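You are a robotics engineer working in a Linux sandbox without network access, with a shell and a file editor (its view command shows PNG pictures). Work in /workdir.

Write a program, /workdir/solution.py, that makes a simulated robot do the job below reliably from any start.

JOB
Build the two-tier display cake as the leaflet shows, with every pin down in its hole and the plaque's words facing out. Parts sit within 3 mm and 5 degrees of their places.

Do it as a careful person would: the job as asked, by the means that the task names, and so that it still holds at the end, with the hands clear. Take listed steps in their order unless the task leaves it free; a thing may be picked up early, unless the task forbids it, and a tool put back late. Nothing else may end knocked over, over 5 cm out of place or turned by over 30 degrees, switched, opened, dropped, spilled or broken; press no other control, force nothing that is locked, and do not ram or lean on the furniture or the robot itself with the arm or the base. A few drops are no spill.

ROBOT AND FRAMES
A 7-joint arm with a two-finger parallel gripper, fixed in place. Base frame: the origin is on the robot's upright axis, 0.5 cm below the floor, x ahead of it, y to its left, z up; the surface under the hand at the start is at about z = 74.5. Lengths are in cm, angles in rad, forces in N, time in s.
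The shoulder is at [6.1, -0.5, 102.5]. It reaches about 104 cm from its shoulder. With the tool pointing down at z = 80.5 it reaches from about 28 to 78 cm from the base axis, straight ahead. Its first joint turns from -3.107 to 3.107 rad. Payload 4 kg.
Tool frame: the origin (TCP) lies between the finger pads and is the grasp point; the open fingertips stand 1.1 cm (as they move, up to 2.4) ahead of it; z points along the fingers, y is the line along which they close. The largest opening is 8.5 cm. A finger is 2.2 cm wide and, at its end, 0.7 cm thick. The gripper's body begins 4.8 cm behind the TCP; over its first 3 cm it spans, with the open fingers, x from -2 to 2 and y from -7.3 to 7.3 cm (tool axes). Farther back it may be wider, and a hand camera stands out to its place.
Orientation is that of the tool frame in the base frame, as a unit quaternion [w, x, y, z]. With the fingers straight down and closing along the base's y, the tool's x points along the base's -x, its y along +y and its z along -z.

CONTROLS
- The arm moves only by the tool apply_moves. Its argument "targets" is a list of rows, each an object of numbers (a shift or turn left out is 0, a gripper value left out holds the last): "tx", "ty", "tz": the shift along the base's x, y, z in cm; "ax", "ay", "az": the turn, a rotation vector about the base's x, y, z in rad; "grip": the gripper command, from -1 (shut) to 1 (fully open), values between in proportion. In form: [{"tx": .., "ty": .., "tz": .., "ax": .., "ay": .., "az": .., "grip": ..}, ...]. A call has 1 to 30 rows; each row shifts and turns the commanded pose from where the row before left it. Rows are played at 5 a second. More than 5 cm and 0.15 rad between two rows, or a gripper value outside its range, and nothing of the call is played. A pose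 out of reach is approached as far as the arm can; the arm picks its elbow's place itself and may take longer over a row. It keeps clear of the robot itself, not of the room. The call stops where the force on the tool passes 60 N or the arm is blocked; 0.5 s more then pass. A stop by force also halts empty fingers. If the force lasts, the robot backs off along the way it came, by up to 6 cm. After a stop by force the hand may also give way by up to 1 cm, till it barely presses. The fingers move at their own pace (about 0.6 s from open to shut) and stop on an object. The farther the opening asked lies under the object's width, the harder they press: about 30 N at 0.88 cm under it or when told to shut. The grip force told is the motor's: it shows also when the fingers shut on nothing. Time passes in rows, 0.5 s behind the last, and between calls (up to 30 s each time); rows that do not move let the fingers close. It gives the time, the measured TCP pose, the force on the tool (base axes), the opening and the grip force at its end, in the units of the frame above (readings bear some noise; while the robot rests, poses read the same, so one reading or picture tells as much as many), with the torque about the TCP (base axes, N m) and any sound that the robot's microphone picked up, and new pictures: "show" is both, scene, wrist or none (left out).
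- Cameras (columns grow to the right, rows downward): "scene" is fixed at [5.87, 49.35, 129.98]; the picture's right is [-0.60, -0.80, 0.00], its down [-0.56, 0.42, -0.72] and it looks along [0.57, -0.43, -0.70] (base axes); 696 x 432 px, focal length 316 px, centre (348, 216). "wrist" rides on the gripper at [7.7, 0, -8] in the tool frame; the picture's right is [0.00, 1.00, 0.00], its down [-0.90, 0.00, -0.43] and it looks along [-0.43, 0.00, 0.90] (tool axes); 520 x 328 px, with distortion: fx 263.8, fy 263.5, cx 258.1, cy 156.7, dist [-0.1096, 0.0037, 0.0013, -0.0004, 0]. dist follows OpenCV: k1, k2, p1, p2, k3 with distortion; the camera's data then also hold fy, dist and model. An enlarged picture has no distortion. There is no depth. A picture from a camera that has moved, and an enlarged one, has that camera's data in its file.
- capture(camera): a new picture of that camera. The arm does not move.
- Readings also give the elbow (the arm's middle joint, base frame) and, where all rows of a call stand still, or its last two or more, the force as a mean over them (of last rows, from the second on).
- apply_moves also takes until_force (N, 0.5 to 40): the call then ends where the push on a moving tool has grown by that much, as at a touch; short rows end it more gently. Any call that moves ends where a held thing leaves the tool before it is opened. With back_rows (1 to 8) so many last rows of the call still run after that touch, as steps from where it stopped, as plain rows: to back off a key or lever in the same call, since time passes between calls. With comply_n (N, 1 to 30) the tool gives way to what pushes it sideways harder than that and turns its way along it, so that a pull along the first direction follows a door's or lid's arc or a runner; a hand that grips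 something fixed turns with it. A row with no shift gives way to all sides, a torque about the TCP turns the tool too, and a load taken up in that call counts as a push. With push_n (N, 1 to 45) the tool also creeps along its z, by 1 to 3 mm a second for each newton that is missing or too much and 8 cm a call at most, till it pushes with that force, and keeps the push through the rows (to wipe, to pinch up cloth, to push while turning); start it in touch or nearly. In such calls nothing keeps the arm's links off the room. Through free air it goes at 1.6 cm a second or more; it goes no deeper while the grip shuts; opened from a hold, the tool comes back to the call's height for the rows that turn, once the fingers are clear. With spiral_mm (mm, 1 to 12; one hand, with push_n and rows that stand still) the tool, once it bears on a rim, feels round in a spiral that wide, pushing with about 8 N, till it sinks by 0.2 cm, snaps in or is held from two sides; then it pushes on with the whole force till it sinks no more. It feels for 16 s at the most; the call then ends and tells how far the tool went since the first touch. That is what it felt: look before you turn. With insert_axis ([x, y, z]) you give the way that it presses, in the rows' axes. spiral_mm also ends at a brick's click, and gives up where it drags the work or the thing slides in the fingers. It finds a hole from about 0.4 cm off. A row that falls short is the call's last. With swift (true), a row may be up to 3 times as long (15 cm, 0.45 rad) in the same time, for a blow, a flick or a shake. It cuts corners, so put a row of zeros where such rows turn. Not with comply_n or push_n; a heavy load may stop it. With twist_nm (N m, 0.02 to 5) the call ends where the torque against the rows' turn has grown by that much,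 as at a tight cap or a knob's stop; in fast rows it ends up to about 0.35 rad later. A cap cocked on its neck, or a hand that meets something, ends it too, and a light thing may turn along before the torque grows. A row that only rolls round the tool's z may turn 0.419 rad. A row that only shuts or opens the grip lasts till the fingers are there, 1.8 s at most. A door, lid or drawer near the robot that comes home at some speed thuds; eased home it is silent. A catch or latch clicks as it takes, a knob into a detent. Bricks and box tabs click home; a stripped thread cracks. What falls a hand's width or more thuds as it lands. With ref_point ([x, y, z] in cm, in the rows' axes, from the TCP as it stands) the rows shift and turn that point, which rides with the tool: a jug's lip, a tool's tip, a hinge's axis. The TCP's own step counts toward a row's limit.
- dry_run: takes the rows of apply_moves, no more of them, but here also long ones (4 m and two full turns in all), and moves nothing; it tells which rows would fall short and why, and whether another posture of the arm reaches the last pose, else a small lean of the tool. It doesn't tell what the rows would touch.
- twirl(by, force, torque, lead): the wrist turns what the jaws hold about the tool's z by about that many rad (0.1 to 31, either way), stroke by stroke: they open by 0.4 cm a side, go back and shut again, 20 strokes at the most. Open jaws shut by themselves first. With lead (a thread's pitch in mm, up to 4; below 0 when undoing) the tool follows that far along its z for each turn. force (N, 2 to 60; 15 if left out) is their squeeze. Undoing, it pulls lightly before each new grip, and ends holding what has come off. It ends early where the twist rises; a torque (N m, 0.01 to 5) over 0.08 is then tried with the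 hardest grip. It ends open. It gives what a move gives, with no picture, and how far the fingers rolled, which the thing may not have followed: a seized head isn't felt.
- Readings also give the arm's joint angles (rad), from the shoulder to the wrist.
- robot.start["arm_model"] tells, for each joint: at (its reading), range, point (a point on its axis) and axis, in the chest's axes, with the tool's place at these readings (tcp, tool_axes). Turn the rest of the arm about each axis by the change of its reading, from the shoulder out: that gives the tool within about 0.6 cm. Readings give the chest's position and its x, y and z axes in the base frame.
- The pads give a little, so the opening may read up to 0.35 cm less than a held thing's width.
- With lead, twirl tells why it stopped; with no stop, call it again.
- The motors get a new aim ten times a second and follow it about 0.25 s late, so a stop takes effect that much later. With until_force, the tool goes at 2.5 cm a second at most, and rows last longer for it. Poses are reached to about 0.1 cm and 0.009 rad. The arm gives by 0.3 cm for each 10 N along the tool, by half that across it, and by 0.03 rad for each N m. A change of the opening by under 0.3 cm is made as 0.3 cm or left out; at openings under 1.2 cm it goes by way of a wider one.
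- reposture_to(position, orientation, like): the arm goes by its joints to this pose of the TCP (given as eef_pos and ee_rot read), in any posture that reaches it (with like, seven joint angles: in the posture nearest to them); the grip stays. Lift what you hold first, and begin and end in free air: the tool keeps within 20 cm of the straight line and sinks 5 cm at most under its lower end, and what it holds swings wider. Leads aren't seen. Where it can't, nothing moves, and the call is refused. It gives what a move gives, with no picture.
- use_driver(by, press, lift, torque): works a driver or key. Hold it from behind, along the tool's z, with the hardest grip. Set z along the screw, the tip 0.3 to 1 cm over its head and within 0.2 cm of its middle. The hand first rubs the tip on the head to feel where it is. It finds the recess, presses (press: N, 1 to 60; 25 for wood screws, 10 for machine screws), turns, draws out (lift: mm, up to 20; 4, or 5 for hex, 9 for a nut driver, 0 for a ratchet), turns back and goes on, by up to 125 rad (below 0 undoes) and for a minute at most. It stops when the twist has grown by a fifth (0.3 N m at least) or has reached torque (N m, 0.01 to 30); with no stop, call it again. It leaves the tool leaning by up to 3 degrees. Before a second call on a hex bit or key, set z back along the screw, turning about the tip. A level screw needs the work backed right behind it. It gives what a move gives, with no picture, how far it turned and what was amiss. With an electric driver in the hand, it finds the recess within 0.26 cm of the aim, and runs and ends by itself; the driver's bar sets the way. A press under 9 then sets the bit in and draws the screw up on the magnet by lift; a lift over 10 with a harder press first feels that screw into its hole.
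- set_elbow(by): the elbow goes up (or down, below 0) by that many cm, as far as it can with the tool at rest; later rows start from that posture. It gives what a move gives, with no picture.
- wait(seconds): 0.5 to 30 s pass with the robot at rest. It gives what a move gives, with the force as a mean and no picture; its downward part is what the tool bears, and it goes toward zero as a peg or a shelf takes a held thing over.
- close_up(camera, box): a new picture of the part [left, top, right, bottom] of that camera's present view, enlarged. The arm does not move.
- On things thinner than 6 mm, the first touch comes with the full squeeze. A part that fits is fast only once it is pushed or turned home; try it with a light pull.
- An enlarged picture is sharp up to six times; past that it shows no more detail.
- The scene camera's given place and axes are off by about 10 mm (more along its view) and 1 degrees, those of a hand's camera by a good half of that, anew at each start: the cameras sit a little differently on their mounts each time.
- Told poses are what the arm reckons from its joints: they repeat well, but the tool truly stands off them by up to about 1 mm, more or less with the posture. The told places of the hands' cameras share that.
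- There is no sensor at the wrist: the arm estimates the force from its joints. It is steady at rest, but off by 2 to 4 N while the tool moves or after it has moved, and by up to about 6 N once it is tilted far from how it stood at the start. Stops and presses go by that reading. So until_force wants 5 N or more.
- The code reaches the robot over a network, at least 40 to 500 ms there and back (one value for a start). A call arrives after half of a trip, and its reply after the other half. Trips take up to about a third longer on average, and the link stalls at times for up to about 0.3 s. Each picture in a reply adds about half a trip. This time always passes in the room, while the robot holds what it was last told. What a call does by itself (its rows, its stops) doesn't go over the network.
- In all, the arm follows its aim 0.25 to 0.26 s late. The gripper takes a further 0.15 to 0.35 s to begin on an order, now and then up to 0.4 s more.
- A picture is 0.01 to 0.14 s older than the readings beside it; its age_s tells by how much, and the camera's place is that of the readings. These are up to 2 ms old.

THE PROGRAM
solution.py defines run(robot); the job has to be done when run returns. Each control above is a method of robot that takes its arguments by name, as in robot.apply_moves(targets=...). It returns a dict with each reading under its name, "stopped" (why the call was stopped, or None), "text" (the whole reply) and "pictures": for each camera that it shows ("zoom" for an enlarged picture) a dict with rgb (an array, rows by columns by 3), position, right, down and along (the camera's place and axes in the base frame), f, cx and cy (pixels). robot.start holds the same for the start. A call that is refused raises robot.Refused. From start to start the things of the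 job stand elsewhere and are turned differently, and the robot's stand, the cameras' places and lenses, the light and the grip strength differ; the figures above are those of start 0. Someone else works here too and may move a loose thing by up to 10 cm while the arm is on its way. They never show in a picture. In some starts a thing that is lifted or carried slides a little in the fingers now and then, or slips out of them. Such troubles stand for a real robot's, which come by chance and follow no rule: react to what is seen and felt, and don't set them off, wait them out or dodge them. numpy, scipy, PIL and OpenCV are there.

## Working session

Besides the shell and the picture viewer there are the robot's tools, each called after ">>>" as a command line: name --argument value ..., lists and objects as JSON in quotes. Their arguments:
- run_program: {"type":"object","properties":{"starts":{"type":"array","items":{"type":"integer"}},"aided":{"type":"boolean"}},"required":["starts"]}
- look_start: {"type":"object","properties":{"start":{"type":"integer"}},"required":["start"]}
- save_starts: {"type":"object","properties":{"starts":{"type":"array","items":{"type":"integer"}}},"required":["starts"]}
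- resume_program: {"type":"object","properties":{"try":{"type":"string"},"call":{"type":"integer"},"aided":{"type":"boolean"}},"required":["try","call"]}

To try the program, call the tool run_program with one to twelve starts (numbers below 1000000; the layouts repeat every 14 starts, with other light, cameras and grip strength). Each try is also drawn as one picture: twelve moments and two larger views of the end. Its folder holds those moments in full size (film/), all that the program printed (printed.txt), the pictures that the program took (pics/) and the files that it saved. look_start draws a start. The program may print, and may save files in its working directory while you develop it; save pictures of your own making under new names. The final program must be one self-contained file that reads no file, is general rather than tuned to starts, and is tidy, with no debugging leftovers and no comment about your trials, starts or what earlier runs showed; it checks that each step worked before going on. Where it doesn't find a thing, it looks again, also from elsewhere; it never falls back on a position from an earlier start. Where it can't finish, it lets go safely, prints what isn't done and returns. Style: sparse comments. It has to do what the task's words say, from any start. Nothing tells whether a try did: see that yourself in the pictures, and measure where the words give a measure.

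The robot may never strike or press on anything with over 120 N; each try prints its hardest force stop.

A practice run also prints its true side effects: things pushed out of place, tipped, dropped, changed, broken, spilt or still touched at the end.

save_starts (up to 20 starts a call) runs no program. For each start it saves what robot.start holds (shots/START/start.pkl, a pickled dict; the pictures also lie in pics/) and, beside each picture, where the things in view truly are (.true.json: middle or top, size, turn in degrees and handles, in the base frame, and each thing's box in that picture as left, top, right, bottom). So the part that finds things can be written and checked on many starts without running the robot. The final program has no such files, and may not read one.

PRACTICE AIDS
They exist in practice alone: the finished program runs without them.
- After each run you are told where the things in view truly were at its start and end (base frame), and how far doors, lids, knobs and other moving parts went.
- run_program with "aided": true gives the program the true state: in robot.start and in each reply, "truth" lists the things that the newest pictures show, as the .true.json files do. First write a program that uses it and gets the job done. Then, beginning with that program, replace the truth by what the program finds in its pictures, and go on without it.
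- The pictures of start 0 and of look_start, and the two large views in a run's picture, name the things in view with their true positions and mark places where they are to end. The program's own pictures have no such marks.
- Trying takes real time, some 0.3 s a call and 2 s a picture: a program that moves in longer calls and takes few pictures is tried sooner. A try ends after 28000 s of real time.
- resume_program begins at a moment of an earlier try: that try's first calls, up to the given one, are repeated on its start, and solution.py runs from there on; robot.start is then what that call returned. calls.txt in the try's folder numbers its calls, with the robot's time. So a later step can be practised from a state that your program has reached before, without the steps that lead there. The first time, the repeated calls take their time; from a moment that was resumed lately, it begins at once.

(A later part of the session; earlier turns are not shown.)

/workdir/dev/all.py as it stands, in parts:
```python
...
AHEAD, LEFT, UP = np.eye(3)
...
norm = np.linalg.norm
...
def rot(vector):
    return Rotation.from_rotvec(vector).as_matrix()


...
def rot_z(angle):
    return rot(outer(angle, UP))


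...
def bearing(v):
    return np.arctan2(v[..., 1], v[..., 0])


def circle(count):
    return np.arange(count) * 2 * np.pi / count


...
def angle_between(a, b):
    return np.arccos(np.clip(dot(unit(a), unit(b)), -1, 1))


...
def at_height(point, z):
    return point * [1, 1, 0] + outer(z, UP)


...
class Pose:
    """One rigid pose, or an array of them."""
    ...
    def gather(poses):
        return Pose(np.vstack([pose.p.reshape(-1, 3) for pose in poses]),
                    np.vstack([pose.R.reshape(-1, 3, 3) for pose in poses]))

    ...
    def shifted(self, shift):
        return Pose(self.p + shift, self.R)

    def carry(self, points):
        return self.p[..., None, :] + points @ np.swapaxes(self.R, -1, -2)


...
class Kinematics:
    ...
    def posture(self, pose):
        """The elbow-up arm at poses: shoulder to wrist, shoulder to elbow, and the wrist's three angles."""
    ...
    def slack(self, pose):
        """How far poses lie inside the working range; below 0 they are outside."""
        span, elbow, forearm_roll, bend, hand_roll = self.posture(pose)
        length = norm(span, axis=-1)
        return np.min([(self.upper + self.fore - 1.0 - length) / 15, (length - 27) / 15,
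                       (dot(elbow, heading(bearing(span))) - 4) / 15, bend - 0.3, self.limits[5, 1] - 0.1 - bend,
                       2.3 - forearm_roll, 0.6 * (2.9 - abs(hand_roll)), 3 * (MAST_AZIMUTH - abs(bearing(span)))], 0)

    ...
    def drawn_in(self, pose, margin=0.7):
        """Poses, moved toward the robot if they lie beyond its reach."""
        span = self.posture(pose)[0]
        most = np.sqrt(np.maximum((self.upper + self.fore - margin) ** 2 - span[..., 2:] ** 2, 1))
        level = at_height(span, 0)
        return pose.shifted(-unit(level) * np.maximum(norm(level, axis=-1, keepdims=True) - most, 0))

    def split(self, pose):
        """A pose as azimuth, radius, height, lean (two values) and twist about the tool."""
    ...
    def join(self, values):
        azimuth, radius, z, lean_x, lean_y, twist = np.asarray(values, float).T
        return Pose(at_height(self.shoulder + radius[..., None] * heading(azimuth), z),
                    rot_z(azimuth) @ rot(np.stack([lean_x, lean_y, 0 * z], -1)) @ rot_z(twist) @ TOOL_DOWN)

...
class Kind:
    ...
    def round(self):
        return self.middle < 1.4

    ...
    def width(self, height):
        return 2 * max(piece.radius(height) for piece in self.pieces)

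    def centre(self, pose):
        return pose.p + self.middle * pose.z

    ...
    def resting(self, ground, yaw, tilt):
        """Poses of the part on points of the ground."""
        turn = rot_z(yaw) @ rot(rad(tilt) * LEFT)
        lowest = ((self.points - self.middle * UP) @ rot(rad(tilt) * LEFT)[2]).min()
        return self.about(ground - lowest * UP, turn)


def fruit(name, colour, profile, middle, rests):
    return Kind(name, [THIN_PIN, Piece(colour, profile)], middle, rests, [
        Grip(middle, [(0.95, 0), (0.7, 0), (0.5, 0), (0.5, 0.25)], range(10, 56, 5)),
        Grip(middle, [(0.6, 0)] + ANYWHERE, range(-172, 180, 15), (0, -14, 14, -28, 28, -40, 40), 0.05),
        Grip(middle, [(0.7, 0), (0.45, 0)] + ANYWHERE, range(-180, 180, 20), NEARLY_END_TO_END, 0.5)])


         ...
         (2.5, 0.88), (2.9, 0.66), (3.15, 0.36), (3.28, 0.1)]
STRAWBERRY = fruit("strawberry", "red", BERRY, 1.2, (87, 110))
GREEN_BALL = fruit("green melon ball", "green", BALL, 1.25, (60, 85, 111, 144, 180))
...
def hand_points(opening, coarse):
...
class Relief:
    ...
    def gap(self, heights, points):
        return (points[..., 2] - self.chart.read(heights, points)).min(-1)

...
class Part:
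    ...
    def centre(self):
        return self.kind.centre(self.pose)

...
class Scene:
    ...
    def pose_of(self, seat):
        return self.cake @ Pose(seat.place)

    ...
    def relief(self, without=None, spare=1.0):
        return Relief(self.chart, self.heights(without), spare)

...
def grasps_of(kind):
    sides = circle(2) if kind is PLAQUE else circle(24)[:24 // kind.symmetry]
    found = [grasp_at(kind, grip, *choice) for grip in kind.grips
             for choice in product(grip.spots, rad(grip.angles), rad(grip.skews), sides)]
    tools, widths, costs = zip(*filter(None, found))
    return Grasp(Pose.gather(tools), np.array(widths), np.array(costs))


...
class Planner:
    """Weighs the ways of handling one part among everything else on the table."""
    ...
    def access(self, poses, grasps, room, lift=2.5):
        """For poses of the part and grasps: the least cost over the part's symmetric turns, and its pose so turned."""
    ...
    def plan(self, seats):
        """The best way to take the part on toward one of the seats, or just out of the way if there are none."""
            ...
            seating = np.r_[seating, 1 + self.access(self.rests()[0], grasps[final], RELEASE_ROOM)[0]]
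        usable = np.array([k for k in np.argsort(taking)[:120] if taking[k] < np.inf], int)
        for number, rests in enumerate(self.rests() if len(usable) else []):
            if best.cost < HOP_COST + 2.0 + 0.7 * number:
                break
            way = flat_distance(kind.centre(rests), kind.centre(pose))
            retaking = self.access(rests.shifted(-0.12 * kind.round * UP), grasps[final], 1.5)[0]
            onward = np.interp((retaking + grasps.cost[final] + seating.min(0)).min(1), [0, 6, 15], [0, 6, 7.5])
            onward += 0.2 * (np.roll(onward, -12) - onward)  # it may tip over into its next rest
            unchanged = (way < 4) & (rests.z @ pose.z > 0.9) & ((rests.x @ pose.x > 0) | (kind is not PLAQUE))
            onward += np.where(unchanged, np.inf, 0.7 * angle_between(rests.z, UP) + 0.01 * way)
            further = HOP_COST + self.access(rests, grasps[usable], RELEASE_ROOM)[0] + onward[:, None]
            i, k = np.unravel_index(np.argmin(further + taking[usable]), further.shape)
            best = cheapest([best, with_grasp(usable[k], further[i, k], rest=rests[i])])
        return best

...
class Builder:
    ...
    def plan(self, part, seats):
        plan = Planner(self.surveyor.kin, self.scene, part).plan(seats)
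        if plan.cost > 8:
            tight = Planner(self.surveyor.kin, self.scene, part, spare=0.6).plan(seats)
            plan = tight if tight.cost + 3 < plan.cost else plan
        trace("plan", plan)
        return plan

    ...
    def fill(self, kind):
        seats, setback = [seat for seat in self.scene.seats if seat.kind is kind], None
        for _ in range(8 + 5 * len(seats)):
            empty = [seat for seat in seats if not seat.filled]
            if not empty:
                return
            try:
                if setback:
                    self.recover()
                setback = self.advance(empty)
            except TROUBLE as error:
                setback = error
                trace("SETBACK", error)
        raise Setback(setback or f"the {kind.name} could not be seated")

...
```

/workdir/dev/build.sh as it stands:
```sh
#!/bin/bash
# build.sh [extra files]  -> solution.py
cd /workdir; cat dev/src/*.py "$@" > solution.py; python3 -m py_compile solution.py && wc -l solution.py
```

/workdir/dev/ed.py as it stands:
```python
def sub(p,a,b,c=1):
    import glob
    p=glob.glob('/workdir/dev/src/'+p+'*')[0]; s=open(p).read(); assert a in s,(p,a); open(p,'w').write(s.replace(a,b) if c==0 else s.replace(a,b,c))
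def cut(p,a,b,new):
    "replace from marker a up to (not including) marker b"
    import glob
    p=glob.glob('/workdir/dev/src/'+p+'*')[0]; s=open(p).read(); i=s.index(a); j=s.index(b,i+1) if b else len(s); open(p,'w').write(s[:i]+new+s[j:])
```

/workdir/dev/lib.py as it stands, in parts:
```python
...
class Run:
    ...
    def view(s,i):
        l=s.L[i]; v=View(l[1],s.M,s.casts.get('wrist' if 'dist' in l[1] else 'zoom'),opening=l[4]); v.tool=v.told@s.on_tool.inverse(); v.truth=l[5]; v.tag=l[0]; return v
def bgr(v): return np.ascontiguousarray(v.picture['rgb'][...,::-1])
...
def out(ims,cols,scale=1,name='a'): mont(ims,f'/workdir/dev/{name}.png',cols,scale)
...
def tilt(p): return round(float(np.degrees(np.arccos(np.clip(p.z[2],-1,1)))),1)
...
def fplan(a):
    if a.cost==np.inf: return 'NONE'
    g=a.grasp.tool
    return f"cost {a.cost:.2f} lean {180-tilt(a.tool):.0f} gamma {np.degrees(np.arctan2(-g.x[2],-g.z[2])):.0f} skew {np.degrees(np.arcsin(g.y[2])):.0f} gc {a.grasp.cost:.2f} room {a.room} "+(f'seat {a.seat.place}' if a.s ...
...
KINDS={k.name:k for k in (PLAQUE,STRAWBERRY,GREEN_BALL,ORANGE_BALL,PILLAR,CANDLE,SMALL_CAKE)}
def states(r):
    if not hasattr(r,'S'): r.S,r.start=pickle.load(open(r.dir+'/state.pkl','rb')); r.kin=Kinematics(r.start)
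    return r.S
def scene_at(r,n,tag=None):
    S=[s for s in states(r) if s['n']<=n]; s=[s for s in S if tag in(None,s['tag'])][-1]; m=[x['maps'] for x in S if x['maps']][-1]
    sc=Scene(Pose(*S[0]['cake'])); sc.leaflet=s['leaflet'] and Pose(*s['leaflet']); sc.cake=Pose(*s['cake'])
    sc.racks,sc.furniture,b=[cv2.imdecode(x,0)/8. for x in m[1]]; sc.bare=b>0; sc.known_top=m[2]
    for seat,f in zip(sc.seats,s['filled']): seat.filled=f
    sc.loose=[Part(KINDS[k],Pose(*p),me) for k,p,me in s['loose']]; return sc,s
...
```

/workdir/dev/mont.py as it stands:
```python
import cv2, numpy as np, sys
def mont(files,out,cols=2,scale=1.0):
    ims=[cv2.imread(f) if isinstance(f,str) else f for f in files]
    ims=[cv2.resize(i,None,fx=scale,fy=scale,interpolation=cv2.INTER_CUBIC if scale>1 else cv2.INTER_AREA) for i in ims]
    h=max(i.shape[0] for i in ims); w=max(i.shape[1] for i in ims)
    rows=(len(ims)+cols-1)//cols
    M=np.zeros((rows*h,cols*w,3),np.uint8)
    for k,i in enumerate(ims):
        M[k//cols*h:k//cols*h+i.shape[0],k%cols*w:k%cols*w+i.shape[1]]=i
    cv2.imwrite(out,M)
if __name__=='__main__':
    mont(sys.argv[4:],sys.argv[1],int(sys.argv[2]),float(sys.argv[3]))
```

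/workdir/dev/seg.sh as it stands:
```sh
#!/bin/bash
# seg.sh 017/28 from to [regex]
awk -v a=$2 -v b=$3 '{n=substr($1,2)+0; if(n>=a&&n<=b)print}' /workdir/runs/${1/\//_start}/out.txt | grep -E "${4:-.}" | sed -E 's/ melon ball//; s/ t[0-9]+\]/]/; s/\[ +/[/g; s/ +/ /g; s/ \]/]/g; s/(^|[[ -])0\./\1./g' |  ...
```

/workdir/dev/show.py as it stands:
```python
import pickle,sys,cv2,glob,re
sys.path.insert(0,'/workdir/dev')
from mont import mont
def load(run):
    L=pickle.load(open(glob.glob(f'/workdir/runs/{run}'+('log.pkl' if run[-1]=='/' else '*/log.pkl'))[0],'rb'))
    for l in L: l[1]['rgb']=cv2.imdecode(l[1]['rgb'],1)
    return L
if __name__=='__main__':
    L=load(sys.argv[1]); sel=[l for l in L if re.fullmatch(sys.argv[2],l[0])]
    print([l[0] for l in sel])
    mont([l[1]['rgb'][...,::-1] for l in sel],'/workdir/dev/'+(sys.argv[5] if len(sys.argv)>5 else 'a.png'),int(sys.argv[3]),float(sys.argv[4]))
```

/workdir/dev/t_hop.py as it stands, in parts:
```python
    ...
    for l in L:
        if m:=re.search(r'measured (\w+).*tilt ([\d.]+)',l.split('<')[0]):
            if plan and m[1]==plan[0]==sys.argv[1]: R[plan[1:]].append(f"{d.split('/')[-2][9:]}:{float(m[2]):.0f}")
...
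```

```bash
cd /workdir && cat > dev/t_p124.py <<'E'
from lib import *
for spec in sys.argv[1:]:
    name,n=spec.split(':'); n=int(n); r=Run(name.replace('/','_start')); S=states(r)
    sc,s=scene_at(r,n,'plan'); m=[x for x in S if x['tag']=='measured' and x['n']<=n][-1]['part'][0]; kind=KINDS[m[0]]
    part=min([p for p in sc.loose if p.kind is kind],key=lambda p:norm(p.pose.p-m[1][0]))
    seats=[x for x in sc.seats if x.kind is kind and not x.filled]
    P=Planner(r.kin,sc,part); g=grasps_of(kind)
    final = np.flatnonzero((abs(g.tool.y[:, 2]) < 0.2) & (g.tool.z[:, 2] < -0.45))
    seating=P.seating(Pose.gather([sc.pose_of(x) for x in seats]),g[final])[0].min(0)
    print(spec,'centre h',part.centre[2]-sc.table,'tilt',tilt(part.pose),'yaw',np.degrees(bearing(part.pose.z)),fplan(P.plan(seats)))
    gam=np.degrees(np.arctan2(-g.tool.x[final,2],-g.tool.z[final,2])).round()
    take=P.access(part.pose[None],g[final],.6)[0][0]
    print(' gamma',np.unique(gam)[-8:],'\n seat',np.array([seating[gam==a].min() for a in np.unique(gam)[-8:]]),'\n take',np.array([take[gam==a].min() for a in np.unique(gam)[-8:]]))
    for rests in P.rests():
        re=P.access(rests.shifted(-.12*UP),g[final],1.5)[0]; o=(re+g.cost[final]+seating).min(1)
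        print(kind.centre(rests)[0],(kind.centre(rests)[[0,12],2]-sc.table),o[:12].round(1),o[12:].round(1))
E
python3 dev/t_p124.py 045/124:221 045/124:124; grep -E "measured|plan" runs/045_start126/out.txt | grep -B1 "gamma 68" | cut -c1-130 | sed -n 1,8p
```

```text
045/124:221 centre h 1.3310467425993977 tilt 111.5 yaw -89.4150978623706 cost 4.94 lean 28 gamma 83 skew 0 gc 0.33 room 1.3 HOP [68.07 27.11 74.65] tilt 87.0
 gamma [30. 35. 38. 40. 45. 50. 53. 55.] 
 seat [0.16 0.22 0.26 0.29 0.37 0.46 0.51 0.55] 
 take [inf inf inf inf inf inf inf inf]
[67.03 27.71 74.71] [1.35 1.33] [inf inf inf inf 1.1 1.1 2.4 inf 1.6 1.1 1.8 inf] [inf inf inf inf inf 2.4 inf inf 3.  2.1 inf inf]
[ 5.03 70.96 74.71] [1.35 1.33] [inf inf inf inf inf inf inf 1.1 1.6 inf 1.7 1.1] [inf inf inf inf inf inf inf inf inf inf 2.7 2.1]
[73.03 -0.29 74.71] [1.35 1.33] [inf inf inf 1.5 1.1 1.6 inf 1.6 1.1 1.5 inf inf] [inf inf inf inf 2.1 2.8 inf 2.6 1.8 inf inf inf]
[ 7.28 63.21 74.71] [1.35 1.33] [1.2 inf inf inf inf inf 1.4 1.4 2.1 inf 1.9 1.2] [2.5 inf inf inf inf inf inf inf inf inf inf 2.3]
[58.78 14.21 74.71] [1.35 1.33] [inf inf 2.1 1.4 1.4 1.7 inf inf 2.  1.7 1.2 1.5] [inf inf inf inf inf inf inf inf inf inf 2.4 inf]
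[68.03 -6.54 74.71] [1.35 1.33] [inf inf 1.9 1.1 1.1 2.2 inf 1.4 1.1 1.1 inf inf] [inf inf inf 1.8 2.1 inf inf inf 1.9 2.4 inf inf]
[60.53 32.46 74.71] [1.35 1.33] [inf inf inf inf 1.7 1.7 inf inf 2.2 1.6 1.6 inf] [inf inf inf inf inf inf inf inf inf inf 2.6 inf]
[ 9.28 55.21 74.71] [1.35 1.33] [1.2 1.3 inf inf 2.1 1.2 1.2 1.4 2.2 inf 2.  1.2] [inf inf inf inf inf inf inf inf inf inf inf inf]
045/124:124 centre h 1.2944955810057621 tilt 111.6 yaw -40.67846501363725 cost 5.25 lean 44 gamma 68 skew 0 gc 0.33 room 1.3 HOP [ 3.99 71.56 74.65] tilt 87.0
 gamma [30. 35. 38. 40. 45. 50. 53. 55.] 
 seat [0.16 0.22 0.26 0.29 0.37 0.46 0.51 0.55] 
 take [inf inf inf inf inf inf inf inf]
[67.03 27.71 74.71] [1.35 1.33] [inf inf inf inf 1.1 1.1 2.4 inf 1.6 1.1 1.8 inf] [inf inf inf inf inf 2.4 inf inf 3.  2.1 inf inf]
[ 5.03 70.96 74.71] [1.35 1.33] [inf inf inf inf inf inf inf 1.1 1.6 inf 1.7 1.1] [inf inf inf inf inf inf inf inf inf inf 2.7 2.1]
[73.03 -0.29 74.71] [1.35 1.33] [inf inf inf 1.5 1.1 1.6 inf 1.6 1.1 1.5 inf inf] [inf inf inf inf 2.1 2.8 inf 2.6 1.8 inf inf inf]
[ 7.28 63.21 74.71] [1.35 1.33] [1.2 inf inf inf inf inf 1.4 1.4 2.1 inf 1.9 1.2] [2.5 inf inf inf inf inf inf inf inf inf inf 2.3]
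[58.78 14.21 74.71] [1.35 1.33] [inf inf 2.1 1.4 1.4 1.7 inf inf 2.  1.7 1.2 1.5] [inf inf inf inf inf inf inf inf inf inf 2.4 inf]
[68.03 -6.54 74.71] [1.35 1.33] [inf inf 1.9 1.1 1.1 2.2 inf 1.4 1.1 1.1 inf inf] [inf inf inf 1.8 2.1 inf inf inf 1.9 2.4 inf inf]
[60.53 32.46 74.71] [1.35 1.33] [inf inf inf inf 1.7 1.7 inf inf 2.2 1.6 1.6 inf] [inf inf inf inf inf inf inf inf inf inf 2.6 inf]
[ 9.28 55.21 74.71] [1.35 1.33] [1.2 1.3 inf inf 2.1 1.2 1.2 1.4 2.2 inf 2.  1.2] [inf inf inf inf inf inf inf inf inf inf inf inf]
[172 p64 t342] measured strawberry [54.69 55.76 76.08] tilt 112.1 3
[172 p64 t342] plan cost 5.91 lean 44 gamma 68 skew 0 gc 0.33 room 1.3 HOP [28.38 69.37 76.11] tilt 87.0
[191 p69 t383] measured strawberry [26.68 68.75 76.18] tilt 111.9 3
[191 p69 t383] plan cost 5.56 lean 44 gamma 68 skew 0 gc 0.33 room 1.3 HOP [42.09 68.22 76.11] tilt 87.0
[210 p74 t422] measured strawberry [41.69 66.32 76.05] tilt 110.8 3
[210 p74 t422] plan cost 5.69 lean 43 gamma 68 skew 0 gc 0.62 room 1.3 HOP [28.38 69.37 76.11] tilt 87.0
[229 p79 t462] measured strawberry [26.92 68.49 76.14] tilt 112.4 3
[229 p79 t462] plan cost 5.62 lean 44 gamma 68 skew 0 gc 0.33 room 1.3 HOP [42.09 68.22 76.11] tilt 87.0
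```

```bash
cd /workdir && sed -n 1,135p dev/src/20_arm.py
```

```text
# ---------------------------------------------------------------- arm

TOOL_DOWN = np.diag([1.0, -1.0, -1.0])
FULL_OPENING = 8.5
MAST_AZIMUTH = 1.92  # beyond this, the upper arm meets the camera mast


class Kinematics:
    """Predicts what the arm can reach and how its joints follow a path."""

    def __init__(self, start):
        model = start["arm_model"]
        origin, axes = np.array(start["chest position"]), np.array(start["chest axes"])
        self.zero = np.array(model["at"])
        self.limits = np.array(model["range"])
        self.points = origin + np.array(model["point"]) @ axes
        self.axes = unit(np.array(model["axis"]) @ axes)
        self.tcp = origin + np.array(model["tcp"]) @ axes
        self.tool = (np.array(model["tool_axes"]) @ axes).T
        self.shoulder = at_height(self.points[0], self.points[1, 2])
        self.upper = norm(self.points[3] - self.points[1])
        self.fore = norm(self.points[5] - self.points[3])
        self.hand = norm(self.tcp - self.points[5])
        self.failures = []

    def forward(self, joints):
        turn, shift, points, axes = np.eye(3), np.zeros(3), [], []
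        for point, axis, step in zip(self.points, self.axes, rot(self.axes * (joints - self.zero)[:, None])):
            points.append(turn @ point + shift)
            axes.append(turn @ axis)
            shift = shift + turn @ (point - step @ point)
            turn = turn @ step
        return Pose(turn @ self.tcp + shift, turn @ self.tool), np.array(points), np.array(axes)

    def follow(self, joints, path):
        """Joint angles at the end of a path; None if a joint runs out, or the elbow sinks or nears the mast."""
        for aim in path:
            for _ in range(3):
                tool, points, axes = self.forward(joints)
                J = np.vstack([np.cross(axes, tool.p - points).T / 100, axes.T])
                error = np.r_[(aim.p - tool.p) / 100, rotvec(aim.R @ tool.R.T)]
                joints = joints + J.T @ np.linalg.solve(J @ J.T + 1e-5 * np.eye(6), error)
            slack = np.minimum(joints - self.limits[:, 0], self.limits[:, 1] - joints).min()
            elbow = points[3] - self.shoulder
            if slack < 0.02 or norm(error) > 0.004 or joints[5] < 0.1 or elbow[2] < -8 \
                    or (bearing(elbow) > MAST_AZIMUTH and norm(elbow[:2]) > 10):
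                return None
        return joints

    def posture(self, pose):
        """The elbow-up arm at poses: shoulder to wrist, shoulder to elbow, and the wrist's three angles."""
        span = pose.p - self.hand * pose.z - self.shoulder
        length = norm(span, axis=-1, keepdims=True)
        along = span / length
        cos = np.clip((self.upper ** 2 + length ** 2 - self.fore ** 2) / (2 * self.upper * length), -1, 1)
        elbow = self.upper * (along * cos + unit(UP - along * along[..., 2:]) * np.sqrt(1 - cos ** 2))
        hinge = unit(np.cross(span - elbow, pose.z))
        outward = np.cross(pose.z, hinge)
        return (span, elbow, angle_between(hinge, np.cross(UP, along)), angle_between(span - elbow, pose.z),
                np.arctan2(dot(pose.y, outward), dot(pose.x, outward)))

    def slack(self, pose):
        """How far poses lie inside the working range; below 0 they are outside."""
        span, elbow, forearm_roll, bend, hand_roll = self.posture(pose)
        length = norm(span, axis=-1)
        return np.min([(self.upper + self.fore - 1.0 - length) / 15, (length - 27) / 15,
                       (dot(elbow, heading(bearing(span))) - 4) / 15, bend - 0.3, self.limits[5, 1] - 0.1 - bend,
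                       2.3 - forearm_roll, 0.6 * (2.9 - abs(hand_roll)), 3 * (MAST_AZIMUTH - abs(bearing(span)))], 0)

    def misgiving(self, pose):
        """A cost for poses that resemble those at which something has failed."""
        return sum(1.2 * (flat_distance(pose.p, failed.p) < 3) * (pose.z @ failed.z > 0.94)
                   * (abs(pose.y @ failed.y) > 0.9) for failed in self.failures)

    def drawn_in(self, pose, margin=0.7):
        """Poses, moved toward the robot if they lie beyond its reach."""
        span = self.posture(pose)[0]
        most = np.sqrt(np.maximum((self.upper + self.fore - margin) ** 2 - span[..., 2:] ** 2, 1))
        level = at_height(span, 0)
        return pose.shifted(-unit(level) * np.maximum(norm(level, axis=-1, keepdims=True) - most, 0))

    def split(self, pose):
        """A pose as azimuth, radius, height, lean (two values) and twist about the tool."""
        azimuth = bearing(pose.p - self.shoulder)
        local = rot_z(-azimuth) @ pose.R
        lean = swing(-UP, local[:, 2])
        roll = self.posture(pose)[4]
        twist = roll + wrap(bearing((rot(-lean) @ local)[:, 0]) - roll)
        return np.array([azimuth, flat_distance(pose.p, self.shoulder), pose.p[2], lean[0], lean[1], twist])

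    def join(self, values):
        azimuth, radius, z, lean_x, lean_y, twist = np.asarray(values, float).T
        return Pose(at_height(self.shoulder + radius[..., None] * heading(azimuth), z),
                    rot_z(azimuth) @ rot(np.stack([lean_x, lean_y, 0 * z], -1)) @ rot_z(twist) @ TOOL_DOWN)

    def arc(self, a, b, fineness=1):
        """Poses from one split pose to another, one for each row."""
        change = np.abs(b - a)
        length = norm([change[0] * max(a[1], b[1]), change[1], change[2]])
        count = int(fineness * max(length / 4.0, (change[0] + norm(change[3:5]) + change[5]) / 0.14)) + 1
        return self.join(np.linspace(a, b, count + 1)[1:])

    def tidy_joints(self, pose):
        """Joint angles for a pose with the elbow up and no joint wound up."""
        joints = np.array([0, 0.5, 0, 1.4, 0, 1.2, 0])
        goal, (tool, _, axes) = self.split(pose), self.forward(joints)
        joints[[0, 6]] = (goal - self.split(tool))[[0, 5]] / axes[[0, 6], 2]
        reached = self.follow(joints, self.arc(self.split(self.forward(joints)[0]), goal))
        return joints if reached is None else reached


def line(start, end, step=3.0):
    """Poses on the straight way between two poses, one for each row."""
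    shift, turn = end.p - start.p, rotvec(end.R @ start.R.T)
    count = int(max(norm(shift) / step, norm(turn) / 0.145)) + 1
    share = np.arange(1, count + 1)[:, None] / count
    return Pose(start.p + share * shift, rot(share * turn) @ start.R)


class Arm:
    """Plays poses on the robot and keeps its latest readings; load outlines what it holds, in the tool frame."""

    def __init__(self, robot):
        self.robot, self.load, self.slipped, self.asked = robot, NOTHING, False, FULL_OPENING
        self.note(robot.start)

    def note(self, reply):
        self.pose = Pose(reply["eef_pos"], Rotation.from_quat(np.roll(reply["ee_rot"], -1)).as_matrix())
        self.joints = np.array(reply["joint angles"], float)
        self.opening, self.grip_force = reply["gripper_width"], reply["grasp_force"]
        self.stopped = reply.get("stopped")
        self.slipped |= "left the tool" in (self.stopped or "")

    def play(self, path, **options):
        """Moves through the poses; false if the robot stopped on the way."""
```

```bash
cd /workdir && cat > dev/t_p124b.py <<'E'
from lib import *
r=Run('045_start124'); S=states(r); n=221
sc,s=scene_at(r,n,'plan'); m=[x for x in S if x['tag']=='measured' and x['n']<=n][-1]['part'][0]; kind=KINDS[m[0]]
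part=min([p for p in sc.loose if p.kind is kind],key=lambda p:norm(p.pose.p-m[1][0]))
P=Planner(r.kin,sc,part); g=grasps_of(kind); kin=r.kin
final = np.flatnonzero((abs(g.tool.y[:, 2]) < 0.2) & (g.tool.z[:, 2] < -0.45)); g=g[final]
gam=np.degrees(np.arctan2(-g.tool.x[:,2],-g.tool.z[:,2])).round()
def show(pose):
    pose = Pose(pose.p, rot_z(bearing(pose.z)) @ rot(angle_between(pose.z, UP) * LEFT))
    for k in np.flatnonzero(gam>=50):
        T=pose@Pose(R=rot_z(circle(2)))@g.tool[k]; t=T[np.argmin(T.z[:,2])]
        f,rest=hand_points(round(g.width[k]+.6,1),False)
        print(gam[k],g.cost[k].round(2),'lean',180-tilt(t),'slack',np.array([kin.slack(x) for x in (t,t.shifted(2.5*UP),kin.drawn_in(t.shifted(7.5*UP),1.5))]),'gap',P.relief.gap(P.relief.tight,t.carry(f)).round(2),P.relief.gap(P.relief.near,t.carry(rest)).round(2),np.array([float(norm(kin.posture(t)[0]))]+[float(x) for x in kin.posture(t)[2:]]))
show(part.pose)
print(kin.upper+kin.fore,kin.limits[5])
for k in (np.flatnonzero(gam==55)[2],):
  for rad_ in (40,45,50,55,60,65,70,75):
    o=[]
    for yaw in circle(24):
        pose=kind.resting(at_height(kin.shoulder+rad_*AHEAD,sc.table),yaw,112)
        T=pose@Pose(R=rot_z(circle(2)))@g.tool[k]; t=T[np.argmin(T.z[:,2])]
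        o.append(min(kin.slack(x) for x in (t,t.shifted(2.5*UP),kin.drawn_in(t.shifted(7.5*UP),1.5))))
    print(rad_,' '.join(f'{100*x:3.0f}' if x>0 else '  .' for x in o))
E
python3 dev/t_p124b.py
```

```text
50.0 0.04 lean 61.5 slack [0.32 0.34 0.37] gap -0.03 -0.92 [62.49  1.21  1.22  2.36]
55.0 0.04 lean 56.5 slack [0.35 0.37 0.41] gap -0.05 0.05 [62.03  1.15  1.16  2.31]
50.0 0.21 lean 61.5 slack [0.32 0.34 0.37] gap 0.09 -0.8 [62.47  1.2   1.23  2.36]
55.0 0.21 lean 56.5 slack [0.36 0.37 0.41] gap 0.09 0.19 [62.01  1.14  1.16  2.31]
50.0 0.35 lean 61.5 slack [0.32 0.34 0.37] gap 0.18 -0.7 [62.46  1.2   1.23  2.36]
55.0 0.35 lean 56.5 slack [0.36 0.37 0.41] gap 0.2 0.3 [62.    1.14  1.16  2.31]
50.0 0.6 lean 61.5 slack [0.32 0.34 0.38] gap 0.4 -0.48 [62.41  1.2   1.23  2.36]
55.0 0.6 lean 56.5 slack [0.36 0.37 0.42] gap 0.41 0.51 [61.96  1.14  1.16  2.3 ]
53.0 0.33 lean 58.5 slack [0.34 0.36 0.4 ] gap 0.14 -0.15 [62.17  1.17  1.19  2.33]
53.0 0.09 lean 58.5 slack [0.34 0.36 0.4 ] gap -0.04 -0.34 [62.2   1.17  1.18  2.33]
53.0 0.62 lean 58.5 slack [0.34 0.36 0.4 ] gap 0.41 0.12 [62.12  1.17  1.18  2.33]
53.0 0.62 lean 58.5 slack [0.34 0.35 0.39] gap -0.45 -0.74 [62.27  1.17  1.18  2.34]
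53.0 0.84 lean 58.5 slack [0.34 0.36 0.4 ] gap 0.56 0.27 [62.1   1.17  1.19  2.33]
53.0 0.84 lean 58.5 slack [0.34 0.35 0.39] gap -0.13 -0.42 [62.22  1.17  1.19  2.34]
73.51243737506631 [-2.04  2.04]
40   .   .   0   5   8   8   5   .   .   .   .   .   .   .   .   .   .   .   5   8   8   5   0   .
45   .   .   .   .  14  14  11   4   .   .   .   .   .   .   .   .   .   4  11  14  14   .   .   .
50   .   .   .   .   5  21  18  12   1   .   .   .   .   .   .   .   1  12  18  21   5   .   .   .
55   .   .   .   .   .  18  25  20   9   .   .   .   .   .   .   .   9  20  25  18   .   .   .   .
60   .   .   .   .   .   .  34  28  18   4   .   .   .   .   .   4  18  28  34   .   .   .   .   .
65   .   .   .   .   .   .   9  37  27  14   .   .   .   .   .  14  27  37   9   .   .   .   .   .
70   .   .   .   .   .   .   .  24  37  24   8   .   .   .   8  24  37  24   .   .   .   .   .   .
75   .   .   .   .   .   .   .   .  40  35  18   .   .   .  18  35  40   .   .   .   .   .   .   .
```

```bash
cd /workdir && cat > dev/t_hop2.py <<'E'
import sys,glob,re,numpy as np,collections
R=collections.defaultdict(collections.Counter); G=collections.defaultdict(collections.Counter)
for d in sorted(glob.glob('/workdir/runs/0[2-9]*/out.txt')):
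    if int(d.split('/')[-2][:3])<int(sys.argv[1]): continue
    n=0;f=0
    for l in open(d):
        if m:=re.search(r'measured (\w+)',l): k=m[1]
        if 'HOP' in l: n+=1
        if m:=re.search(r'gamma (\S+).* seat',l): g=int(m[1]); f=0
        if ' felt' in l: f+=1
        if 'seated' in l:
            R[k][n]+=1; n=0
            if k in('strawberry','green','orange'): G[g][f]+=1
for k in R: print(k,sorted(R[k].items()))
for k in sorted(G): print(k,sorted(G[k].items()))
E
python3 dev/t_hop2.py 29; grep -n "felt\|plan\|seated" runs/045_start122/out.txt | awk '/plan/{n=0;b=""} {b=b"\n"$0} /felt/{n++} /seated/{if(n>6)print b}' | cut -c1-130
```

```text
plaque [(0, 52), (13, 1)]
strawberry [(0, 5), (1, 103), (2, 18), (3, 10), (4, 2), (5, 1), (9, 1), (11, 1), (13, 1)]
green [(0, 41), (1, 91), (2, 5)]
orange [(0, 61), (1, 70), (2, 2)]
pillar [(0, 145), (1, 4)]
small [(0, 49), (2, 1)]
candle [(0, 288), (1, 9), (26, 1), (28, 2)]
15 [(1, 2)]
20 [(1, 6), (2, 1)]
25 [(1, 30), (2, 1), (4, 1)]
30 [(1, 39)]
35 [(1, 32), (11, 1)]
38 [(1, 2)]
40 [(1, 36)]
45 [(1, 50), (2, 1)]
50 [(1, 27)]
53 [(1, 2)]
55 [(1, 173), (2, 6), (3, 2)]

135:[401 p132 t891] plan cost 0.86 lean 33 gamma 35 skew 0 gc 0.21 room 1.3 seat [-6.67 -2.43  0.  ]
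141:[414 p136 t920] felt [ 0.04 -0.02  1.25] True F[ 1.9  0.4 -0.3]
144:[421 p138 t932] felt [0.   0.04 1.22] True F[2.2 0.4 0. ]
145:[424 p138 t937] felt [-0.04 -0.05  1.2 ] True F[ 1.9  0.5 -0.7]
146:[427 p138 t942] felt [ 0.05 -0.07  1.23] True F[ 1.9 -0.1  1.2]
149:[434 p140 t953] felt [-0.03 -0.01  1.2 ] True F[2.2 1.  0.1]
150:[437 p140 t958] felt [0.05 0.04 1.2 ] True F[ 2.2  0.5 -0.9]
151:[440 p140 t963] felt [-0.02 -0.01  1.19] True F[2.  0.7 0.2]
152:[443 p140 t968] felt [-0.01  0.02  1.19] True F[2. 0. 0.]
155:[450 p142 t979] felt [-0.05 -0.02  1.18] True F[ 0.4  0.8 -0.4]
156:[453 p142 t984] felt [-0.06  0.06  1.18] True F[1.9 1.1 0.2]
157:[456 p142 t990] felt [0.09 0.03 0.69] True F[ 6.3  2.2 -2.5]
160:[461 p143 t997] seated False orange melon ball [71.17 22.65 84.04] tilt 0.0 [-0.04 -0.09 -0.31]
```

```bash
cd /workdir && W=150 dev/seg.sh 045/122 372 500 | grep -v felt | head -50; cat > dev/t_v.py <<'E'
from lib import *
r=Run(sys.argv[1].replace('/','_start')); out([bgr(r.view(int(i))) for i in sys.argv[2:]],3,.8)
E
python3 dev/t_v.py 045/122 130 131 132 133 134 136 143 144 145; grep -n "def pin_evidence" -A62 dev/src/74_measure.py
```

```text
[373 p123] seated True orange [61.95 13.92 83.97] tilt .0 [.01 -. -.08]
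[381 p127] measured orange [57.41 34.31 76.34] tilt 144.3 4
[381 p127] plan cost 6.89 lean 18 gamma 128 skew 14 gc .57 room 1.3 HOP [43.64 37.72 76.2] tilt 85.0
[385 p128] last look [.08 .1 .04]
[387 p128] gripped 2.7 2.7 36.6 [.02 .06 .03]
[389 p129] in hand orange [57.65 34.41 80.31] tilt 144.5 [.06 .12 .01] [1.86 -.38 2.58]
[401 p132] measured orange [43.32 39.25 76.38] tilt 67.6 3
[401 p132] plan cost .86 lean 33 gamma 35 skew 0 gc .21 room 1.3 seat [-6.67 -2.43 .]
[405 p133] last look [-.03 .12 .01]
[407 p133] gripped 2.58 2.7 36.9 [. -.01 .01]
[409 p134] in hand orange [43.1 39.14 80.24] tilt 67.5 [. .11 .09] [.31 -.01 -.21]
[411 p135] track 8 9 [-.14 -.03 .01] [.05 .05 .07 .09]
[412 p136] in hand orange [71.11 22.13 91.02] tilt 3.5 [.02 .07 .05] [-2.51 .03 1.74]
[418 p137] track 8 8 [.06 .04 .02] [.04 .04 .06 .1]
[419 p138] in hand orange [71. 22.15 90.99] tilt 1.0 [.02 .09 .08] [-1.56 .03 1.09]
[431 p139] track 8 8 [-.03 -.01 .03] [.04 .04 .04 .1]
[432 p140] in hand orange [71.05 22.17 91.04] tilt .4 [.02 .1 .08] [-1.46 .03 1.02]
[447 p141] track 8 8 [.01 .01 .03] [.03 .04 .04 .11]
[448 p142] in hand orange [70.96 22.15 91.03] tilt .3 [.02 .1 .08] [-1.45 . 1.]
[457 p142] press [.06 .03 .45] F[4.2 2.8 1.6]
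[458 p142] press [.07 .01 .44] F[3.1 2.2 9.2]
[461 p143] seated False orange [71.17 22.65 84.04] tilt .0 [-.04 -.09 -.31]
[469 p147] measured orange [71.04 22.15 83.91] tilt .1 4
[475 p150] measured orange [69.86 42.04 76.04] tilt 145.3 3
[475 p150] plan cost 7.71 lean 43 gamma 113 skew -28 gc 1.32 room 1.3 HOP [43.64 37.72 76.2] tilt 85.0
[479 p151] last look [-.01 .17 -.03]
[481 p151] gripped 2.62 2.7 36.1 [.13 .02 -.01]
[483 p152] in hand orange [69.81 41.78 80.2] tilt 144.4 [.19 .13 -.04] [.41 .14 1.15]
[494 p155] measured orange [42.66 38.57 76.33] tilt 86.0 3
[494 p155] plan cost 1.68 lean 31 gamma 55 skew 0 gc .35 room 1.3 seat [5.44 -4.56 .]
[499 p156] last look [-.06 .14 -.02]
```

View /workdir/dev/a.png

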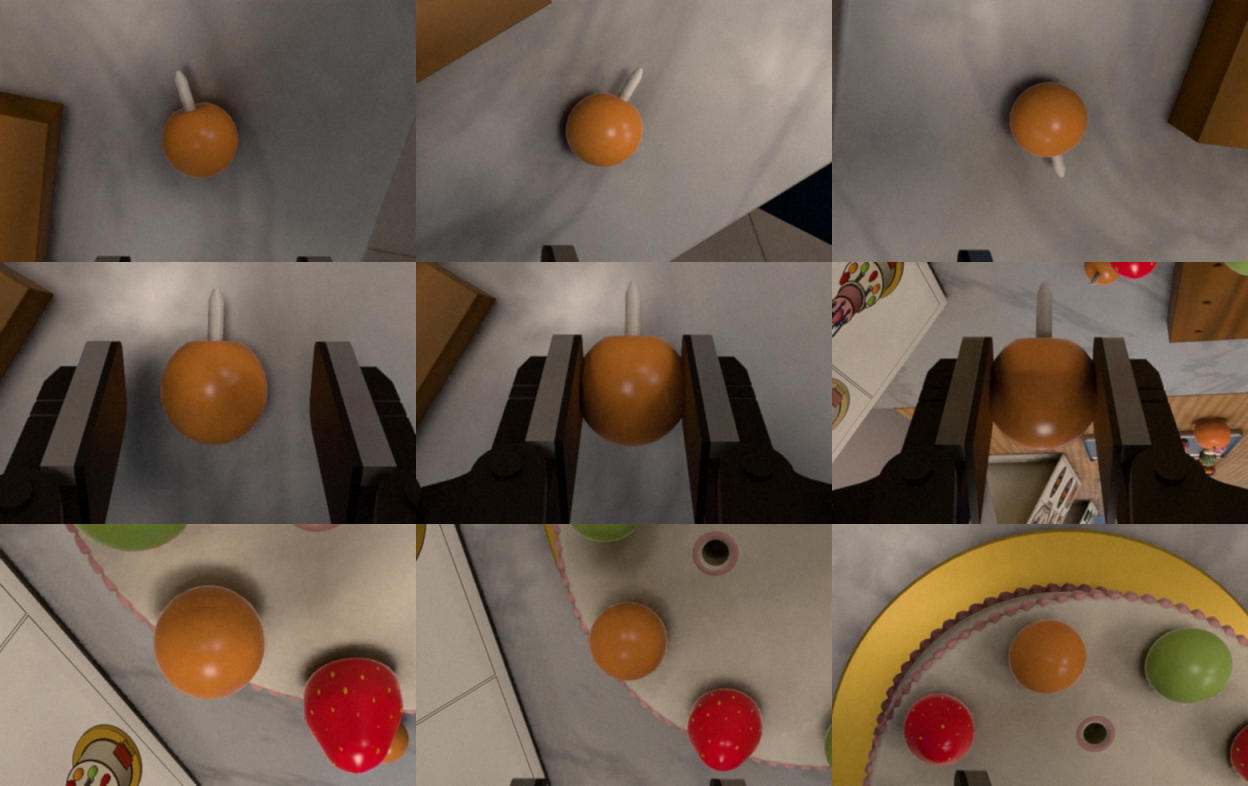

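```bash
cd /workdir/dev && python3 - <<'E'
from ed import *
sub('40_','(0.5, 0.25)], range(10, 56, 5)),','(0.5, 0.25)], [*range(10, 56, 5), 57, 59, 61]),')
sub('40_','BERRY, 1.2, (87, 110))','BERRY, 1.2, (87, 112.5))')
sub('80_','''            onward += 0.2 * (np.roll(onward, -12) - onward)  # it may tip over into its next rest
''','''            next_rest = np.r_[onward[12:], onward[-12:]]
            onward += (0.65 if kind is STRAWBERRY else 0.2) * (next_rest - onward)  # how likely it is to tip over
''')
sub('90_','range(8 + 5 * len(seats))','range(9 + 8 * len(seats))')
E
cd .. && python3 dev/t_p124.py 045/124:221 045/124:124 045/126:191 | cut -c1-170
```

```text
045/124:221 centre h 1.3310467425993977 tilt 111.5 yaw -89.4150978623706 cost 1.65 lean 50 gamma 61 skew 0 gc 0.35 room 1.3 seat [7.1 0.  0. ]
 gamma [40. 45. 50. 53. 55. 57. 59. 61.] 
 seat [0.29 0.37 0.46 0.51 0.55 0.59 0.64 0.68] 
 take [ inf  inf  inf  inf  inf 0.86 0.75 0.63]
[67.03 27.71 74.71] [1.35 1.34] [inf inf inf inf 1.1 1.1 1.9 inf 1.4 1.1 1.7 inf] [inf inf inf inf 2.9 2.5 inf inf 2.9 2.  inf inf]
[ 5.03 70.96 74.71] [1.35 1.34] [inf inf inf inf inf inf inf 1.1 1.3 2.4 1.4 1.1] [inf inf inf inf inf inf inf inf 2.5 inf 2.5 2. ]
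[73.03 -0.29 74.71] [1.35 1.34] [inf inf inf 1.4 1.1 1.6 inf 1.6 1.1 1.4 inf inf] [inf inf inf 2.9 2.  2.7 inf 2.6 1.9 inf inf inf]
[ 7.28 63.21 74.71] [1.35 1.34] [1.2 2.1 inf inf inf 2.2 1.3 1.2 2.1 inf 1.9 1.2] [2.4 inf inf inf inf inf inf inf inf inf inf 2.2]
[58.78 14.21 74.71] [1.35 1.34] [inf inf 1.8 1.2 1.2 1.6 inf inf 1.7 1.5 1.2 1.5] [inf inf inf inf inf inf inf inf inf inf 2.3 inf]
[68.03 -6.54 74.71] [1.35 1.34] [inf inf 1.6 1.1 1.1 2.2 inf 1.4 1.1 1.1 2.  inf] [inf inf inf 1.9 2.1 inf inf 2.7 1.9 2.4 inf inf]
[60.53 32.46 74.71] [1.35 1.34] [inf inf inf 2.  1.5 1.5 2.3 inf 1.9 1.6 1.6 2. ] [inf inf inf inf inf inf inf inf inf inf 2.6 inf]
[ 9.28 55.21 74.71] [1.35 1.34] [1.2 1.3 2.  inf 2.  1.2 1.1 1.3 2.2 inf 2.  1.2] [2.3 inf inf inf inf 3.  inf inf inf inf inf inf]
045/124:124 centre h 1.2944955810057621 tilt 111.6 yaw -40.67846501363725 cost 1.71 lean 51 gamma 61 skew 0 gc 0.35 room 1.3 seat [7.1 0.  0. ]
 gamma [40. 45. 50. 53. 55. 57. 59. 61.] 
 seat [0.29 0.37 0.46 0.51 0.55 0.59 0.64 0.68] 
 take [ inf  inf  inf  inf  inf 1.   0.88 0.76]
[67.03 27.71 74.71] [1.35 1.34] [inf inf inf inf 1.1 1.1 1.9 inf 1.4 1.1 1.7 inf] [inf inf inf inf 2.9 2.5 inf inf 2.9 2.  inf inf]
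[ 5.03 70.96 74.71] [1.35 1.34] [inf inf inf inf inf inf inf 1.1 1.3 2.4 1.4 1.1] [inf inf inf inf inf inf inf inf 2.5 inf 2.5 2. ]
[73.03 -0.29 74.71] [1.35 1.34] [inf inf inf 1.4 1.1 1.6 inf 1.6 1.1 1.4 inf inf] [inf inf inf 2.9 2.  2.7 inf 2.6 1.9 inf inf inf]
[ 7.28 63.21 74.71] [1.35 1.34] [1.2 2.1 inf inf inf 2.2 1.3 1.2 2.1 inf 1.9 1.2] [2.4 inf inf inf inf inf inf inf inf inf inf 2.2]
[58.78 14.21 74.71] [1.35 1.34] [inf inf 1.8 1.2 1.2 1.6 inf inf 1.7 1.5 1.2 1.5] [inf inf inf inf inf inf inf inf inf inf 2.3 inf]
[68.03 -6.54 74.71] [1.35 1.34] [inf inf 1.6 1.1 1.1 2.2 inf 1.4 1.1 1.1 2.  inf] [inf inf inf 1.9 2.1 inf inf 2.7 1.9 2.4 inf inf]
[60.53 32.46 74.71] [1.35 1.34] [inf inf inf 2.  1.5 1.5 2.3 inf 1.9 1.6 1.6 2. ] [inf inf inf inf inf inf inf inf inf inf 2.6 inf]
[ 9.28 55.21 74.71] [1.35 1.34] [1.2 1.3 2.  inf 2.  1.2 1.1 1.3 2.2 inf 2.  1.2] [2.3 inf inf inf inf 3.  inf inf inf inf inf inf]
045/126:191 centre h 1.3502829592296024 tilt 111.9 yaw -148.12230521102714 cost 1.78 lean 51 gamma 61 skew 0 gc 0.35 room 1.3 seat [-3.55  6.15  0.  ]
 gamma [40. 45. 50. 53. 55. 57. 59. 61.] 
 seat [0.29 0.37 0.46 0.51 0.55 0.59 0.64 0.68] 
 take [ inf  inf  inf  inf  inf 1.09 0.86 0.53]
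[ 72.84 -22.23  76.17] [1.35 1.34] [inf inf inf 1.1 1.1 1.9 1.7 1.1 1.5 inf inf inf] [inf inf inf 1.8 2.  inf inf 1.9 2.4 inf inf inf]
[27.34 68.77 76.17] [1.35 1.34] [inf inf inf inf inf inf 1.4 1.1 1.7 1.6 1.1 1.7] [inf inf inf inf inf inf 2.2 2.  inf inf 2.2 2.8]
[42.09 67.02 76.17] [1.35 1.34] [inf inf inf inf inf inf 1.4 1.1 1.5 1.1 1.2 inf] [inf inf inf inf inf inf 2.1 2.2 inf 2.2 2.  inf]
[53.34  3.02 76.17] [1.35 1.34] [inf inf 2.1 1.5 1.5 2.4 inf 2.8 1.8 1.7 inf 2.5] [inf inf inf inf inf inf inf inf inf inf inf inf]
[32.84 33.02 76.17] [1.35 1.34] [1.7 4.8 5.  1.9 1.5 1.2 1.8 inf inf 1.8 1.2 1.3] [3.1 inf inf 3.2 2.8 3.1 inf inf inf inf inf inf]
[ 66.59 -27.23  76.17] [1.35 1.34] [inf inf 1.6 1.1 1.4 inf 1.9 1.1 1.1 inf inf inf] [inf inf inf 2.  2.4 inf inf inf 2.1 inf inf inf]
[ 44.09 -31.23  76.17] [1.35 1.34] [1.8 1.2 1.2 1.3 inf inf 1.6 1.1 1.1 1.5 5.2 6. ] [inf inf inf inf inf inf inf 2.6 2.2 inf inf inf]
[ 72.59 -14.23  76.17] [1.35 1.34] [inf inf inf 1.2 1.2 1.9 2.4 1.1 1.1 inf inf inf] [inf inf inf inf inf inf inf 2.1 2.1 inf inf inf]
```

```bash
cd /workdir; dev/build.sh dev/x_dev.py
```

```text
2423 solution.py
```

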